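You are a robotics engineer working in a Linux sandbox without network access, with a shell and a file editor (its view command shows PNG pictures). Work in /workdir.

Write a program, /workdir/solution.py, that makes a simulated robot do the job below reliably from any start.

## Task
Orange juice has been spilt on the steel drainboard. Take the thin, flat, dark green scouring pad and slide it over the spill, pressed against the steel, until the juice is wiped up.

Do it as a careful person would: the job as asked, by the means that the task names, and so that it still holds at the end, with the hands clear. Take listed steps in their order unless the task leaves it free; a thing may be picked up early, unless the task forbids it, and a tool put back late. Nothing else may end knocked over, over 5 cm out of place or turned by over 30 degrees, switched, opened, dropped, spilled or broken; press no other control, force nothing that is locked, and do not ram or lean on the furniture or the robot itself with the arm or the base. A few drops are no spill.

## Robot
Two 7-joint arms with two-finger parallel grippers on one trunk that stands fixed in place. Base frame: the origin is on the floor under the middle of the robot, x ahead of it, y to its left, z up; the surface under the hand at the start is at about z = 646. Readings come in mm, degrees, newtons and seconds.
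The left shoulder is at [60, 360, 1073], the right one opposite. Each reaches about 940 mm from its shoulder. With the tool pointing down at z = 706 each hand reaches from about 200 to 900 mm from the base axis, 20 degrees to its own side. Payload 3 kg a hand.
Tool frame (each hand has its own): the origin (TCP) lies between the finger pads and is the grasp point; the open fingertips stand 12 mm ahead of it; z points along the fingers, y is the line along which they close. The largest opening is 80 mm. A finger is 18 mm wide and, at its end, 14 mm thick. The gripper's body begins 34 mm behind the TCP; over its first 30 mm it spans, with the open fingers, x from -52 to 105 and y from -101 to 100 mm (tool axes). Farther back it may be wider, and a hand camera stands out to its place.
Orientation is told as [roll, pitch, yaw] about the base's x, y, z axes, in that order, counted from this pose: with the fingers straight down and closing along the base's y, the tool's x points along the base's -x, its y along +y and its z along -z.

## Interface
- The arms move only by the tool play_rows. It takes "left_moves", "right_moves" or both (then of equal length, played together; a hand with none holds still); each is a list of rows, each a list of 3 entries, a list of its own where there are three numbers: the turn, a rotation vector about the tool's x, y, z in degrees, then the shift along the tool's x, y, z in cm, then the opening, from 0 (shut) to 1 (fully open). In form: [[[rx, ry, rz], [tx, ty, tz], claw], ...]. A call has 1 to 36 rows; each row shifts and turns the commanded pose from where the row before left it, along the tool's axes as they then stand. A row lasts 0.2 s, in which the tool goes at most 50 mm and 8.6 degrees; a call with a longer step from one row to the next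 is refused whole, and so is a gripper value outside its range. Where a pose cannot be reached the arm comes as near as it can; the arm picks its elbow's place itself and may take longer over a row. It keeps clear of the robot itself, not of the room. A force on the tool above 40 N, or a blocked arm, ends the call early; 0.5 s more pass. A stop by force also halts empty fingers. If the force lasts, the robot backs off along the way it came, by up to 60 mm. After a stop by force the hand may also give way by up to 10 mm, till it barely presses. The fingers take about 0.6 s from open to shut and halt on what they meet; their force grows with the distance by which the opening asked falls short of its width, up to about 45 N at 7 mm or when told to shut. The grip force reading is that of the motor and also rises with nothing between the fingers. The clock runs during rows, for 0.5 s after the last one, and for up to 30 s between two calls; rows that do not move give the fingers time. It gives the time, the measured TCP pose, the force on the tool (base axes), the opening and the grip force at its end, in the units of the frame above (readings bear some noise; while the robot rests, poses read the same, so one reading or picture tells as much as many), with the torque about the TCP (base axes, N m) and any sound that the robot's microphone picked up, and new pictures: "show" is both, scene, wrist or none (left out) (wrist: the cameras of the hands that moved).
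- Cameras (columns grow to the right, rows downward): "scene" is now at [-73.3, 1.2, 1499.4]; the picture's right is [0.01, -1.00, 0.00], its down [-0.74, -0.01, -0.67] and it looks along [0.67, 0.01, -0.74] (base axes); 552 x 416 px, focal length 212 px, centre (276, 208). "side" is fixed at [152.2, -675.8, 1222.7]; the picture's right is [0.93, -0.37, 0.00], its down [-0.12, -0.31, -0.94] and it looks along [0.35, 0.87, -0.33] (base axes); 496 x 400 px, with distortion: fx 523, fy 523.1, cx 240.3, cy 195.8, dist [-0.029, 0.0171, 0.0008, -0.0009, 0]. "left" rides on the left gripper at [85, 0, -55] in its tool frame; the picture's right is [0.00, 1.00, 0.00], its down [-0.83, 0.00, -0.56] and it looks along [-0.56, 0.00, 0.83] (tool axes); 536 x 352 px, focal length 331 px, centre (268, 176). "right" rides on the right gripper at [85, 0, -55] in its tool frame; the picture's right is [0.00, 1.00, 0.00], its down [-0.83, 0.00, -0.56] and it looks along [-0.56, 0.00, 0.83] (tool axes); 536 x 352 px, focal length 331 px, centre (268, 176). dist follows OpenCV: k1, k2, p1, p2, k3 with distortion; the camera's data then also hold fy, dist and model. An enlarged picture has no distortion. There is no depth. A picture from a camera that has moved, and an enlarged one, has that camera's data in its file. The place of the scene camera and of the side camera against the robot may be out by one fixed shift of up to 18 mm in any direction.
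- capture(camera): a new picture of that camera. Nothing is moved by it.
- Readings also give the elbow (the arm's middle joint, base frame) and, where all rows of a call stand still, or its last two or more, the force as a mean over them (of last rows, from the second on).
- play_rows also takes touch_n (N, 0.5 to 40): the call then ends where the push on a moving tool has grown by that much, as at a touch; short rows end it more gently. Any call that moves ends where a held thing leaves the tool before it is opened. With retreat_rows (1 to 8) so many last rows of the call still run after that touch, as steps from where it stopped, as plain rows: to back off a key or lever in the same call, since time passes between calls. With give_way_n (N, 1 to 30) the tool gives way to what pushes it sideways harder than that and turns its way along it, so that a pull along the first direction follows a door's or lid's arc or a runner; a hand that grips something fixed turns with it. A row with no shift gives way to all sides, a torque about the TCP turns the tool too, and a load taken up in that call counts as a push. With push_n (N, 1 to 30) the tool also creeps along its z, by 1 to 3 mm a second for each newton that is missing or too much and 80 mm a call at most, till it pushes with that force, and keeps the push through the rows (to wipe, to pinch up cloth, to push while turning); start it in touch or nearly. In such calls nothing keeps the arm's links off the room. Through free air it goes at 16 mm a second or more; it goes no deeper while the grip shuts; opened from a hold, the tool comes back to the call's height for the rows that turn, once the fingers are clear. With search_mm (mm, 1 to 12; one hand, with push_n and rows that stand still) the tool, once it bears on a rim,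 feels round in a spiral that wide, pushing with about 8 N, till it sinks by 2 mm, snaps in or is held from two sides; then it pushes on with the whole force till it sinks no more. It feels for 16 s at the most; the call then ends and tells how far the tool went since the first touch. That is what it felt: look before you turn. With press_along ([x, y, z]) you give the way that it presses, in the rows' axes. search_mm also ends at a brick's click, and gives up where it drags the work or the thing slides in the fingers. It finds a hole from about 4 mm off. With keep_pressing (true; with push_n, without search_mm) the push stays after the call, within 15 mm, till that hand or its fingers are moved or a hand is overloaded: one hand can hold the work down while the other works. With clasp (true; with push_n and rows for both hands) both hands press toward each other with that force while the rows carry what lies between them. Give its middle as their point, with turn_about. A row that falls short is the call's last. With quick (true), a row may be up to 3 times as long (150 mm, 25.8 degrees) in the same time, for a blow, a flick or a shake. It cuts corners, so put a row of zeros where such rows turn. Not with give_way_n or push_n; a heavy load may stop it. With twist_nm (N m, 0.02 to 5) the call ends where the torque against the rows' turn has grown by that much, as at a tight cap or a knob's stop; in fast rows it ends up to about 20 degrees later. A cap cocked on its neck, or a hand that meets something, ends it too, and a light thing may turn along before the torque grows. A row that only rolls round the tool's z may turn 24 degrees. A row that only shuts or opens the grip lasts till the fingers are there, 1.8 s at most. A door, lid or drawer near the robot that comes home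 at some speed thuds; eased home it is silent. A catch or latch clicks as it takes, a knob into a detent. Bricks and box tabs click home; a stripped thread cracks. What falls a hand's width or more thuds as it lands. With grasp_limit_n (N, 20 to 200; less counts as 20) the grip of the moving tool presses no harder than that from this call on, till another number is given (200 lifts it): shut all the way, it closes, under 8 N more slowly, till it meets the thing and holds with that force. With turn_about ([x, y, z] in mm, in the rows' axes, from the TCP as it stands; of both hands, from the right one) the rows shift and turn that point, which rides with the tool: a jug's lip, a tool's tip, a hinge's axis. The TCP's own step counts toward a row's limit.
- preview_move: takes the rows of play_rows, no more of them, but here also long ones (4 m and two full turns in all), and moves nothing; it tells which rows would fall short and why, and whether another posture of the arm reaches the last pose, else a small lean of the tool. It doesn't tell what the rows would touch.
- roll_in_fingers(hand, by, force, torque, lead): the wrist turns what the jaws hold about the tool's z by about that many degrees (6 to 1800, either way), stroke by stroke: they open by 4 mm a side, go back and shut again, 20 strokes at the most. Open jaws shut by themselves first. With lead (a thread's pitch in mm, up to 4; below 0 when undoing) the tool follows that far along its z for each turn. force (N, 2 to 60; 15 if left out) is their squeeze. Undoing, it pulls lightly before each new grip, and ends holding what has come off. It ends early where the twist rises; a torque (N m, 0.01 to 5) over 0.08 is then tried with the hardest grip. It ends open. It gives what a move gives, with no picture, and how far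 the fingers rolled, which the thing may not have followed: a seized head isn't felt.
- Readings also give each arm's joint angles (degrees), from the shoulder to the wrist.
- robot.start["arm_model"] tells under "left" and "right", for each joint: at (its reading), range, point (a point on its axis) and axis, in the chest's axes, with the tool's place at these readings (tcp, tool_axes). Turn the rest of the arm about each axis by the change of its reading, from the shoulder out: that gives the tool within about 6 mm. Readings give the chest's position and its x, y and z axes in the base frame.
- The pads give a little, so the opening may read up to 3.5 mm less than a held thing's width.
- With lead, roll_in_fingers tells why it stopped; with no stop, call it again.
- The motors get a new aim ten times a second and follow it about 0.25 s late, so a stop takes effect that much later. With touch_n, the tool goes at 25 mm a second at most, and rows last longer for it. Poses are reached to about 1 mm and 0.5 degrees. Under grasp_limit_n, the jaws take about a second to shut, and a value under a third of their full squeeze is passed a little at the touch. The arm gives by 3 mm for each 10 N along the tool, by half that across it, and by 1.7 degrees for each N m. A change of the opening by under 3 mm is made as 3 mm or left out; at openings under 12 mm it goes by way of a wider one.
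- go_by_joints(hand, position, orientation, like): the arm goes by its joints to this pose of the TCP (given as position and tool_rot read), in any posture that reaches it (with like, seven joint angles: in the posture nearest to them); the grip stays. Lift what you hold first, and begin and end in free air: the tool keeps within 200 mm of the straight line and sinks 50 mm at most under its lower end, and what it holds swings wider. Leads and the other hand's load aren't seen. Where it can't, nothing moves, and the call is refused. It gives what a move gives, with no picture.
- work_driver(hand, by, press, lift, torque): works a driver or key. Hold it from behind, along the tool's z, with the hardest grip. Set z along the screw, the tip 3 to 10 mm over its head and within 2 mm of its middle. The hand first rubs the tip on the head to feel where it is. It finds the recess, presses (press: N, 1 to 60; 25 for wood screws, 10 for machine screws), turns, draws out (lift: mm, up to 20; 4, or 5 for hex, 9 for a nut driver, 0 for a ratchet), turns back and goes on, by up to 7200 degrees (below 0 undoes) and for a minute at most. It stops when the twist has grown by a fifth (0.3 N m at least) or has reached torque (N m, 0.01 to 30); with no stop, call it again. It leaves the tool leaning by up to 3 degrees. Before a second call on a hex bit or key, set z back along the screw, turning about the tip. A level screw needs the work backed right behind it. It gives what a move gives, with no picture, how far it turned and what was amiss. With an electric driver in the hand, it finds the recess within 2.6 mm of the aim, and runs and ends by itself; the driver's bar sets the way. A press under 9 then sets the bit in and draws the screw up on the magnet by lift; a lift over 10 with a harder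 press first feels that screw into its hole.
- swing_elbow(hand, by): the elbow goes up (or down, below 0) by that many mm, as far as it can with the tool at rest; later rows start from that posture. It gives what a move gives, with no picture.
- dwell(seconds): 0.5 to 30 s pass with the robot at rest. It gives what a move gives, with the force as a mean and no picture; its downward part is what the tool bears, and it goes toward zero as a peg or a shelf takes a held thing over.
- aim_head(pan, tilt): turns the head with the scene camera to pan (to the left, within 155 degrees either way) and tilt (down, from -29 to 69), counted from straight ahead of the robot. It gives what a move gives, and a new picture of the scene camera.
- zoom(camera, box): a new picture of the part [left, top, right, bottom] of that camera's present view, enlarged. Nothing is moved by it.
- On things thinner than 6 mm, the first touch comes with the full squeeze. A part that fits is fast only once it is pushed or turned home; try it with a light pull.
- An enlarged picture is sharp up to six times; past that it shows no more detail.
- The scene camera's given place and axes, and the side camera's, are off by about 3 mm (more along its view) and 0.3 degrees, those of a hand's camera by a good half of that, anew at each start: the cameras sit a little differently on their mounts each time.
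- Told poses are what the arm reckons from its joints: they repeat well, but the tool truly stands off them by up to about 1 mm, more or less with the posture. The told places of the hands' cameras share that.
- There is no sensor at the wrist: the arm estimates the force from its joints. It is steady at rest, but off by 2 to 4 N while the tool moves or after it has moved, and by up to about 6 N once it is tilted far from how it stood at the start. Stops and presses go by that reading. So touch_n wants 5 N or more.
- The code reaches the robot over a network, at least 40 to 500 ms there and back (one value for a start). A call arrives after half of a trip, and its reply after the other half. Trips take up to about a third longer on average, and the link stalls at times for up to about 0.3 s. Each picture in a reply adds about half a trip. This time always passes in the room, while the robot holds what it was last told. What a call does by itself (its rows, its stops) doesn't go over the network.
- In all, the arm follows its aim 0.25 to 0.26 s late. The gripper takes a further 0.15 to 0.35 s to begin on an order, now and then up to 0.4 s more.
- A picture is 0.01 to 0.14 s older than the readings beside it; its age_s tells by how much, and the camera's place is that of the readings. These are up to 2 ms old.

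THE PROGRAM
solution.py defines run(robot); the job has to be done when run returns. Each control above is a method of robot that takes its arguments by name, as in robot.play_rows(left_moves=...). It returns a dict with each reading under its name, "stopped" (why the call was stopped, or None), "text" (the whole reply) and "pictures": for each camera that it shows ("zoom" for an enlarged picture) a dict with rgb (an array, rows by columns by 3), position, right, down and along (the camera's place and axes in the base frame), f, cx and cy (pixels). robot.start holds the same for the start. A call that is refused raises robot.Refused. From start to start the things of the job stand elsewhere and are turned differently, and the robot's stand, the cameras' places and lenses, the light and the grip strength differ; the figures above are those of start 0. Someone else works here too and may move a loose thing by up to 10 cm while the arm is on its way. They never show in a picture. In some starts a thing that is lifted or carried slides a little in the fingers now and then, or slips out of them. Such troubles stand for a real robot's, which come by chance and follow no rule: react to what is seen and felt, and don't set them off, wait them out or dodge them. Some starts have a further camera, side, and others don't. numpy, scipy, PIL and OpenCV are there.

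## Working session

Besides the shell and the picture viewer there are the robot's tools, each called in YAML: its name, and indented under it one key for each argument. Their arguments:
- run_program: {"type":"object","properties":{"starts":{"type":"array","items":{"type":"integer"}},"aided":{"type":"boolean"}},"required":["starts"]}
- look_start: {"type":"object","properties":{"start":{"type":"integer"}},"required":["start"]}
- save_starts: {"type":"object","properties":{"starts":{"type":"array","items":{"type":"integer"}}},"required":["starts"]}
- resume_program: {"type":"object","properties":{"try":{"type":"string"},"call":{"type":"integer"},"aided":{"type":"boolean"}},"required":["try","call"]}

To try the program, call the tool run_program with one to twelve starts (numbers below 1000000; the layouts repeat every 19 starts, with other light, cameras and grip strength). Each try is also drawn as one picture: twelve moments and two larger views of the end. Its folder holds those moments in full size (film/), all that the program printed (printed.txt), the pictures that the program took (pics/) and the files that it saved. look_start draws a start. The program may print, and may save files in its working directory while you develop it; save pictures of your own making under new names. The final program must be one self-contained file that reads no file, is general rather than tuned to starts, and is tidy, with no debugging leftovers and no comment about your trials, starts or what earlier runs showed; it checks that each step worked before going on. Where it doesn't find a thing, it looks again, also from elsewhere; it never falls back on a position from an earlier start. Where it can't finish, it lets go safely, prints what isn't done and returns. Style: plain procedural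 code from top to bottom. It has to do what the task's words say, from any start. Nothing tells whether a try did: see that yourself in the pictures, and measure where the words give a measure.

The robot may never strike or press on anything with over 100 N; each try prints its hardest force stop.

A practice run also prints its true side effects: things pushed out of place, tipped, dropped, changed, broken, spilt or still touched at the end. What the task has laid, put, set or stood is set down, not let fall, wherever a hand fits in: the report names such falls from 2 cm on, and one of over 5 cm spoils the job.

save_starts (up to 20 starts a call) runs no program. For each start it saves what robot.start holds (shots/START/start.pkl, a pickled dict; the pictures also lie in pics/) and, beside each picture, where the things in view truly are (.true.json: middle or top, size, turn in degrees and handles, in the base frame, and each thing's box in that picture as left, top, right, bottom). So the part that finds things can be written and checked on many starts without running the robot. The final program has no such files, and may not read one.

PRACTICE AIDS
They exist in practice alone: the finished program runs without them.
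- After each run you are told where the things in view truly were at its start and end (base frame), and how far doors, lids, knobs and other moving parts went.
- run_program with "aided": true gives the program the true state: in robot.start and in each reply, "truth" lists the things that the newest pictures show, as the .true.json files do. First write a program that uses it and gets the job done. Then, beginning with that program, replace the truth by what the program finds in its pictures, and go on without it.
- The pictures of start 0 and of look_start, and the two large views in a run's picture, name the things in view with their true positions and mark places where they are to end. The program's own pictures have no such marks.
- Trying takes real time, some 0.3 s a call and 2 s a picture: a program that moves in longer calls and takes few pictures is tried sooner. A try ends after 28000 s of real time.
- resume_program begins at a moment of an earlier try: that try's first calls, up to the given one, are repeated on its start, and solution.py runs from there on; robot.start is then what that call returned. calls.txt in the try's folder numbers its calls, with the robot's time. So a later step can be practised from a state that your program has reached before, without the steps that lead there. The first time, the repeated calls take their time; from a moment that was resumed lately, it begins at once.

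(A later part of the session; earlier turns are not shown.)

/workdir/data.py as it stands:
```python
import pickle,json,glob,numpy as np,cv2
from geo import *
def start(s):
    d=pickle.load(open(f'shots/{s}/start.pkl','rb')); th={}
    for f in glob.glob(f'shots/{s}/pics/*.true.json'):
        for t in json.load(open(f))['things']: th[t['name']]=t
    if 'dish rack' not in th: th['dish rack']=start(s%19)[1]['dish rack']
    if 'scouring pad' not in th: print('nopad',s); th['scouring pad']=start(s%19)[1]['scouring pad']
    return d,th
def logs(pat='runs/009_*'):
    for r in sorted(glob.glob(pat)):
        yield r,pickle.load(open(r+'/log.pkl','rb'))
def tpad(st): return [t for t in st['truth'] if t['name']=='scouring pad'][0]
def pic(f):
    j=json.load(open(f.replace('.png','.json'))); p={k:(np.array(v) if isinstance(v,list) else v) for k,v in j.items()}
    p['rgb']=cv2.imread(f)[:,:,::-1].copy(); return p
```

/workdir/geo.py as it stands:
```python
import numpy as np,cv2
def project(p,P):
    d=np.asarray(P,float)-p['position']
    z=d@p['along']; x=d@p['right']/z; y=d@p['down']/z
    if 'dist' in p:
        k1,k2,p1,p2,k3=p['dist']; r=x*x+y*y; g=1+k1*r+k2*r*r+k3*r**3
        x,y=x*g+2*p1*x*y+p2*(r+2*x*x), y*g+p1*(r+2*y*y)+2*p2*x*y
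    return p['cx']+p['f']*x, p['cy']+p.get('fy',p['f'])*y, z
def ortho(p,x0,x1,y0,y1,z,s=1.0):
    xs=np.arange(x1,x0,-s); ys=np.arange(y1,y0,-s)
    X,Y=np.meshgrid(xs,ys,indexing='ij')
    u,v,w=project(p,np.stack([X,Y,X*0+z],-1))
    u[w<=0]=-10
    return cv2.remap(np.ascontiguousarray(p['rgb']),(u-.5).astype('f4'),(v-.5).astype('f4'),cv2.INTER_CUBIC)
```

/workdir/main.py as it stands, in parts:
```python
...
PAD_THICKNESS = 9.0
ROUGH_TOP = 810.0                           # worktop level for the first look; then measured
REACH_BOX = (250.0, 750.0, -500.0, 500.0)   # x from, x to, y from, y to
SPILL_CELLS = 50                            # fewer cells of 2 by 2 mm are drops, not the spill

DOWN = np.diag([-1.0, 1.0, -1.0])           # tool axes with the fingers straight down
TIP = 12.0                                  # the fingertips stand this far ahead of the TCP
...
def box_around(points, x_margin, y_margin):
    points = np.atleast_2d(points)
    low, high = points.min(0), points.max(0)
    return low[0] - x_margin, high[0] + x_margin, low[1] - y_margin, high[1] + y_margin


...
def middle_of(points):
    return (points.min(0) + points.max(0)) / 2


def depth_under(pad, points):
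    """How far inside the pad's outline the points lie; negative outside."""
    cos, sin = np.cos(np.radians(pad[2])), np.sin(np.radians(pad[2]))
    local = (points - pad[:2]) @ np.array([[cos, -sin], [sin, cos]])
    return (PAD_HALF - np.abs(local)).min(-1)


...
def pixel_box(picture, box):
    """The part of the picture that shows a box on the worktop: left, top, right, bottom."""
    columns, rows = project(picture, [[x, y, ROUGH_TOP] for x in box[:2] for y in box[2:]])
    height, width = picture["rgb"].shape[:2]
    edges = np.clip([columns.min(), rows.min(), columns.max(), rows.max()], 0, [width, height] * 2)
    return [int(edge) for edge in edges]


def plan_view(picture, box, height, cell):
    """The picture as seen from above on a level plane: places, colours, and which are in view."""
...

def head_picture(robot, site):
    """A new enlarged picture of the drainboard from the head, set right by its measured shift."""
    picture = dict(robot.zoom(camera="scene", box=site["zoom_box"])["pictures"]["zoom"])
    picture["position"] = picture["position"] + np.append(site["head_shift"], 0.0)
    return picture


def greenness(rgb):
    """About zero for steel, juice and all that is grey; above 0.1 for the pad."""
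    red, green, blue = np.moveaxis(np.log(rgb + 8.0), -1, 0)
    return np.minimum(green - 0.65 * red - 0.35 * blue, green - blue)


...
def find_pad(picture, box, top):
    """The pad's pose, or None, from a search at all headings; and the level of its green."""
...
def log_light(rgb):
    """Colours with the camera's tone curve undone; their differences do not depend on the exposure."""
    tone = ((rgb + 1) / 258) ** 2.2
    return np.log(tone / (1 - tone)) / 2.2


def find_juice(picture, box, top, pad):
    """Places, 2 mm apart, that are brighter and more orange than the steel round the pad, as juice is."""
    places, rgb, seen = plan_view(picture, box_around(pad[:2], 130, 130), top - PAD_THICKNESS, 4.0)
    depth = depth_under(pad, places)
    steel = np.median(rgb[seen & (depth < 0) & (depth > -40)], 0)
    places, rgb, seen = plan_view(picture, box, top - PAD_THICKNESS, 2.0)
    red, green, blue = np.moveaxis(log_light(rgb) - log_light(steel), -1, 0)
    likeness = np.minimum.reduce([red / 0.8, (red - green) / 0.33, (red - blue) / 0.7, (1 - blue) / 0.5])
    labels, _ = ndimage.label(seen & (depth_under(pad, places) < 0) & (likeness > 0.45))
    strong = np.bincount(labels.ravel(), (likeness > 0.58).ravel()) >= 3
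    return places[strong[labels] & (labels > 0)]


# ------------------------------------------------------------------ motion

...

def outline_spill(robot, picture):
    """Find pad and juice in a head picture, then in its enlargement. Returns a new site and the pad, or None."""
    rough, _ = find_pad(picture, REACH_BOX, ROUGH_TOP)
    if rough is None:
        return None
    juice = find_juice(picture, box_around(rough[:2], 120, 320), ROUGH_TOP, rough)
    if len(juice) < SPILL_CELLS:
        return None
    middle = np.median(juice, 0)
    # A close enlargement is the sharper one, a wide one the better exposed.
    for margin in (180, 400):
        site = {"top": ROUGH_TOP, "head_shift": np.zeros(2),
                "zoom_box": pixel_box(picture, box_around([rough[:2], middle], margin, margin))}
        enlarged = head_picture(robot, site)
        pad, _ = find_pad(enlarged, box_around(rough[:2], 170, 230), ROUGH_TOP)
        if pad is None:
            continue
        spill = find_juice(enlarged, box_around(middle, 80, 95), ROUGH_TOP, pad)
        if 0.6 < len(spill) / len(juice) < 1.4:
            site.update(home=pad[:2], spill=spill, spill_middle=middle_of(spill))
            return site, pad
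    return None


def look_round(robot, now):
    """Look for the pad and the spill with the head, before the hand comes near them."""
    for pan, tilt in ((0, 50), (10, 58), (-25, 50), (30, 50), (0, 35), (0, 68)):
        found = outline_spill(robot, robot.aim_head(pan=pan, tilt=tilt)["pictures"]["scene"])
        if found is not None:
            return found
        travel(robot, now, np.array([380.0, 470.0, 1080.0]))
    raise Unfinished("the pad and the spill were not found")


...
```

View /tmp/m.png

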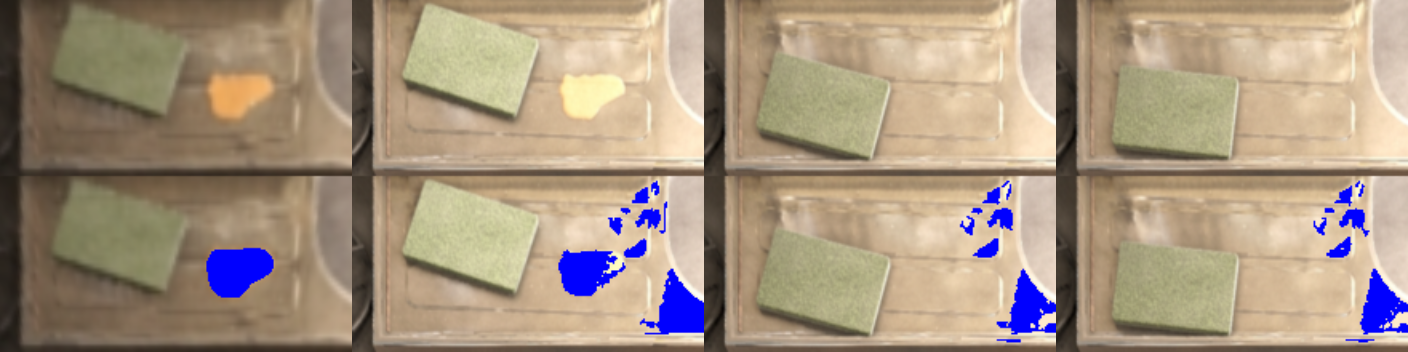

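```bash
cd /workdir && cp main.py main_v2.py && python3 - <<'E'
s=open('main.py').read()
a=s.index('def find_juice('); b=s.index('# ------------------------------------------------------------------ motion')
s=s[:a]+'''def saturation(rgb):
    return 1 - (rgb.min(-1) + 1) / (rgb.max(-1) + 1)


def steel_colour(picture, top, pad):
    """The colour of the steel round the pad."""
    places, rgb, seen = plan_view(picture, box_around(pad[:2], 130, 130), top - PAD_THICKNESS, 4.0)
    depth = depth_under(pad, places)
    return np.median(rgb[seen & (depth < 0) & (depth > -40)], 0)


def find_juice(picture, box, top, pad):
    """Places, 2 mm apart, that are brighter, more orange and more saturated than the steel."""
    steel = steel_colour(picture, top, pad)
    places, rgb, seen = plan_view(picture, box, top - PAD_THICKNESS, 2.0)
    red, green, blue = np.moveaxis(log_light(rgb) - log_light(steel), -1, 0)
    # Each measure is about 0 for steel and at least about 1 for juice.
    likeness = np.minimum.reduce([red / 0.8, (red - green) / 0.33, (red - blue) / 0.7,
                                  (saturation(rgb) - saturation(steel)) / 0.13])
    labels, _ = ndimage.label(seen & (depth_under(pad, places) < 0) & (likeness > 0.45))
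    strong = np.bincount(labels.ravel(), (likeness > 0.58).ravel()) >= 3
    return places[strong[labels] & (labels > 0)]


'''+s[b:]
a=s.index('def outline_spill('); b=s.index('def look_round(')
s=s[:a]+'''def outline_spill(robot, picture):
    """Find the pad and the spill beside it in a head picture. Returns a new site and the pad, or None."""
    pad, _ = find_pad(picture, REACH_BOX, ROUGH_TOP)
    if pad is None:
        return None
    juice = find_juice(picture, box_around(pad[:2], 120, 320), ROUGH_TOP, pad)
    if len(juice) < SPILL_CELLS:
        return None
    middle = np.median(juice, 0)
    site = {"top": ROUGH_TOP, "head_shift": np.zeros(2), "home": pad[:2],
            "zoom_box": pixel_box(picture, box_around([pad[:2], middle], 180, 180))}
    # An enlargement is sharper, but it is exposed anew; do without it where that washes the juice out.
    enlarged = head_picture(robot, site)
    if steel_colour(enlarged, ROUGH_TOP, pad).max() < GLARE:
        picture = enlarged
    else:
        site["zoom_box"] = None
    spill = find_juice(picture, box_around(middle, 80, 95), ROUGH_TOP, pad)
    if len(spill) < SPILL_CELLS:
        return None
    site.update(spill=spill, spill_middle=middle_of(spill))
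    return site, pad


'''+s[b:]
a=s.index('def head_picture('); b=s.index('def greenness(')
s=s[:a]+'''def head_picture(robot, site):
    """A new picture of the drainboard from the head, set right by the camera's measured shift."""
    if site["zoom_box"] is None:
        picture = robot.capture(camera="scene")["pictures"]["scene"]
    else:
        picture = robot.zoom(camera="scene", box=site["zoom_box"])["pictures"]["zoom"]
    return dict(picture, position=picture["position"] + np.append(site["head_shift"], 0.0))


'''+s[b:]
s=s.replace('''are drops, not the spill
''','''are drops, not the spill
GLARE = 145.0                               # steel brighter than this marks an overexposed picture
''')
open('main.py','w').write(s)
E
cat > t9.py <<'E'
from data import *
import main as M
np.set_printoptions(suppress=True,precision=1,linewidth=200)
class R:
    def __init__(s,a,b): s.a=a; s.b=b
    def aim_head(s,**k): return {'pictures':{'scene':s.a}}
    def zoom(s,**k): return {'pictures':{'zoom':s.b}}
def one(s,a,b):
    th=start(s%19)[1]; k=np.array(th['dish rack']['centre'][:2]); r=R(a,b)
    site,pad=M.look_round(r,None); e=pad[:2]-th['scouring pad']['centre'][:2]
    j=site['spill']-e-k
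    al=M.find_juice(a,M.box_around(pad[:2],120,320),810,pad)-e-k
    out=((al[:,0]<-287)|(al[:,0]>-199)|(al[:,1]<-161)|(al[:,1]>-48)).sum()
    return np.r_[site['zoom_box'] is not None,len(j),j.min(0),j.max(0),out,M.steel_colour(b,810,pad).max(),M.steel_colour(a,810,pad).max()]
A=[one(s,*[start(s)[0]['pictures']['scene']]*2) for s in range(79)]
print(np.percentile(A,[0,50,100],axis=0))
for r in sorted(glob.glob('runs/01[235]_*')):
    s=int(r.split('start')[1]); z=sorted(glob.glob(r+'/pics/*zoom.png'))
    o=one(s,pic(sorted(glob.glob(r+'/pics/*scene.png'))[1]),pic(z[0])); n=None
    if '012' not in r[:9]:
        k=np.array(start(s%19)[1]['dish rack']['centre'][:2]); p=pic(z[-1])
        pad,_=M.find_pad(p,M.box_around(k+[-240,0],170,300),809); n=len(M.find_juice(p,M.box_around(k+[-243,-20],110,220),809,pad))
    print(r[5:],o.round().astype(int).tolist(),n)
E
python3 t9.py
```

```text
[[   1.   833.  -276.  -147.  -216.   -66.     0.    42.7   42.7]
 [   1.   936.  -272.  -143.  -212.   -63.     0.    69.    69. ]
 [   1.  1072.  -269.  -139.  -208.   -58.     0.   119.1  119.1]]
012_start11 [0, 870, -271, -141, -215, -61, 0, 159, 97] None
012_start21 [1, 847, -270, -144, -214, -64, 0, 71, 49] None
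012_start23 [1, 840, -270, -144, -216, -64, 0, 143, 92] None
012_start29 [1, 560, -268, -129, -216, -63, 0, 142, 93] None
012_start30 [0, 872, -271, -142, -215, -64, 0, 159, 100] None
012_start34 [1, 830, -271, -141, -215, -63, 0, 128, 85] None
012_start42 [1, 830, -272, -144, -218, -64, 0, 67, 46] None
012_start58 [1, 842, -271, -143, -215, -63, 0, 61, 42] None
013_start14 [1, 863, -272, -142, -216, -62, 0, 70, 61] 0
013_start3 [1, 839, -269, -144, -215, -64, 0, 69, 50] 0
013_start30 [0, 872, -271, -142, -215, -64, 0, 164, 100] 0
013_start42 [1, 828, -272, -144, -218, -64, 0, 67, 46] 0
013_start7 [1, 834, -271, -142, -217, -62, 0, 76, 64] 0
013_start8 [1, 837, -269, -143, -213, -63, 0, 95, 67] 0
015_start11406 [1, 836, -268, -143, -214, -63, 0, 103, 72] 0
015_start13307 [1, 863, -271, -144, -215, -64, 0, 84, 68] 0
015_start15208 [0, 986, -273, -145, -211, -63, 0, 189, 119] 0
015_start17109 [1, 854, -271, -144, -215, -64, 0, 77, 55] 0
015_start190 [1, 810, -269, -142, -215, -62, 0, 110, 82] 0
015_start1901 [1, 839, -271, -143, -215, -63, 0, 94, 75] 0
015_start3802 [1, 850, -270, -144, -214, -64, 0, 85, 59] 0
015_start5703 [1, 814, -267, -142, -213, -64, 0, 97, 68] 0
015_start7604 [1, 827, -270, -144, -216, -64, 0, 127, 86] 0
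015_start9505 [1, 851, -270, -145, -214, -65, 0, 77, 57] 0
```

```bash
cd /workdir && sed -i 's|(saturation(rgb) - saturation(steel)) / 0.13\])|(saturation(rgb) - saturation(steel) + 0.05) / 0.13])|; s|^GLARE = 145.0 |GLARE = 125.0 |; s|    # Each measure is about 0 for steel and at least about 1 for juice.|    # Juice reaches about 1 or more in each of these measures; steel and its reflections do not.|' main.py && cat > t10.py <<'E'
from data import *
import main as M
fs=sorted(glob.glob('runs/012_start[123][0139]/pics/0[01][179]_[lz]*.png')+glob.glob('runs/012_start[123][0139]/pics/010_zoom.png'))+sorted(glob.glob('runs/015_start15208/pics/*zoom.png'))[::4]+sorted(glob.glob('runs/013_start30/pics/*zoom.png'))
for f in fs:
    s=int(f.split('start')[1].split('/')[0]); k=np.array(start(s%19)[1]['dish rack']['centre'][:2]); p=pic(f)
    pad,_=M.find_pad(p,M.box_around(k+[-240,0],170,300),809)
    q=M.find_juice(p,M.box_around(k+[-243,-20],110,220),809,pad)-k
    ins=(q[:,0]>-295)&(q[:,0]<-205)&(q[:,1]>-165)&(q[:,1]<-45)
    print(f[9:].replace('/pics',''),int(M.steel_colour(p,809,pad).max()),ins.sum(),(~ins).sum(),end=' | ')
E
python3 t10.py; echo; python3 t9.py | cut -c1-75 | awk 'NR<=3 || /start(11|23|29|30|34|15208|7604) /'; awk 'length>120' main.py
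```

```text
start11/007_left.png 158 682 0 | start11/009_zoom.png 159 423 0 | start11/010_zoom.png 161 690 0 | start11/011_zoom.png 124 837 0 | start21/007_left.png 75 772 0 | start21/009_zoom.png 71 853 0 | start21/010_zoom.png 72 844 0 | start21/011_zoom.png 68 880 0 | start23/007_left.png 154 768 0 | start23/009_zoom.png 142 842 0 | start23/010_zoom.png 133 837 0 | start23/011_zoom.png 116 849 0 | start29/007_left.png 134 738 0 | start29/009_zoom.png 141 821 0 | start29/010_zoom.png 137 819 0 | start29/011_zoom.png 117 840 0 | start30/007_left.png 173 204 0 | start30/009_zoom.png 159 364 0 | start30/010_zoom.png 180 41 0 | start30/011_zoom.png 143 829 0 | start15208/006_zoom.png 188 388 0 | start15208/162_zoom.png 175 0 0 | start15208/403_zoom.png 174 0 0 | start30/006_zoom.png 164 164 0 | start30/011_zoom.png 156 677 0 | start30/015_zoom.png 158 404 0 | start30/081_zoom.png 158 0 0 | 
[[   1.   833.  -276.  -147.  -216.   -66.     0.    42.7   42.7]
 [   1.   936.  -272.  -143.  -212.   -63.     0.    69.    69. ]
 [   1.  1072.  -269.  -139.  -208.   -58.     0.   119.1  119.1]]
012_start11 [0, 865, -271, -140, -215, -62, 0, 159, 97] None
012_start23 [0, 874, -272, -142, -216, -64, 0, 143, 92] None
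012_start29 [0, 875, -270, -141, -214, -63, 0, 142, 93] None
012_start30 [0, 872, -271, -142, -215, -64, 0, 159, 100] None
012_start34 [0, 917, -273, -143, -213, -61, 0, 128, 85] None
013_start30 [0, 872, -271, -142, -215, -64, 0, 164, 100] 0
015_start15208 [0, 986, -273, -145, -211, -63, 0, 189, 119] 0
015_start7604 [0, 839, -272, -142, -216, -64, 0, 127, 86] 0
```

```bash
cd /workdir && cp main.py solution.py && python3 -c "import solution" && md5sum solution.py
```

```text
ddbac8bbef5bf83a51f3ed248dc9b5a8  solution.py
```

run_program:
  starts: [15208]

```text
start 15208: the program ran to its end; ended at 162 s after 58 calls; force stops 0; side effects: none; picture: runs/016_start15208/film.png
truly, at the start (base frame, mm): scouring pad middle [567.0, 130.0, 805.0], turned -108.0 degrees; cup peg middle [642.0, 198.0, 886.0], turned -90.0 degrees; vacuum flask middle [723.0, 209.0, 967.0], turned 153.0 degrees; heater spout middle [820.0, -217.0, 940.0], turned to 0.0 degrees (shut 0.0, open 16.0); small bowl middle [699.0, -22.0, 901.0], turned -91.0 degrees; hot water lever middle [832.0, -152.0, 1171.0], turned to 0.0 degrees (shut 0.0, open 80.0); deep plate middle [761.0, 5.0, 941.0], turned -86.0 degrees; drip tray spout middle [752.0, -110.0, 805.0], turned to -0.0 degrees (shut -30.0, open 30.0); deep plate middle [800.0, 6.0, 943.0], turned -87.0 degrees; flask cap middle [730.0, 153.0, 849.0], turned -90.0 degrees; food tub middle [790.0, 181.0, 898.0], turned -90.0 degrees; water temperature dial middle [837.0, -42.0, 1160.0], turned to -15.0 degrees (shut -55.0, open 55.0); washing-up liquid bottle middle [876.0, -153.0, 866.0], turned -70.0 degrees; bottle brush middle [851.0, 242.0, 914.0], turned -22.0 degrees; heater gas cock middle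 [935.0, -250.0, 980.0], turned to 90.0 degrees (shut 0.0, open 90.0); water stop valve middle [922.0, -330.0, 1055.0], turned to 90.0 degrees (shut 0.0, open 90.0)
truly, at the end (base frame, mm): scouring pad middle [539.0, 125.0, 805.0], turned -108.0 degrees; cup peg middle [642.0, 198.0, 886.0], turned -90.0 degrees; vacuum flask middle [723.0, 209.0, 967.0], turned 153.0 degrees; small bowl middle [699.0, -22.0, 901.0], turned -91.0 degrees; deep plate middle [761.0, 5.0, 941.0], turned -86.0 degrees; flask cap middle [730.0, 153.0, 849.0], turned -90.0 degrees; dish rack middle [770.0, 82.0, 903.0], turned -90.0 degrees; food tub middle [790.0, 181.0, 898.0], turned -90.0 degrees; deep plate middle [800.0, 6.0, 943.0], turned -87.0 degrees; drip tray middle [760.0, 80.0, 817.0], turned -90.0 degrees; water temperature dial middle [837.0, -42.0, 1160.0], turned to -15.0 degrees (shut -55.0, open 55.0); bottle brush middle [851.0, 242.0, 914.0], turned -22.0 degrees; top sink drawer middle [614.0, 80.0, 666.0], slid to 0.0 (shut 0.0, open 340.0); drip tray spout middle [752.0, -110.0, 805.0], turned to -0.0 degrees (shut -30.0, open 30.0)
truly, parts that move: heater spout turns from 0 (shut) to 16 (open) degrees: 0 at the start, 0 to 0 on the way, 0 at the end; hot water lever turns from 0 (shut) to 80 (open) degrees: 0 at the start, 0 to 0 on the way, 0 at the end; drip tray spout turns from -30 (shut) to 30 (open) degrees: -0 at the start, -0 to -0 on the way, -0 at the end; water temperature dial turns from -55 (shut) to 55 (open) degrees: -15 at the start, -15 to -15 on the way, -15 at the end; heater gas cock turns from 0 (shut) to 90 (open) degrees: 90 at the start, 90 to 90 on the way, 90 at the end; water stop valve turns from 0 (shut) to 90 (open) degrees: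 90 at the start, 90 to 90 on the way, 90 at the end; top sink drawer slides from 0 (shut) to 340 (open) mm: 0 at the start, 0 to 0 on the way, 0 at the end; right burner knob turns from 0 (shut) to 150 (open) degrees: 0 at the start, 0 to 0 on the way, 0 at the end
Done: the juice is wiped up, the pad lies beside the place and the hands are clear.
```

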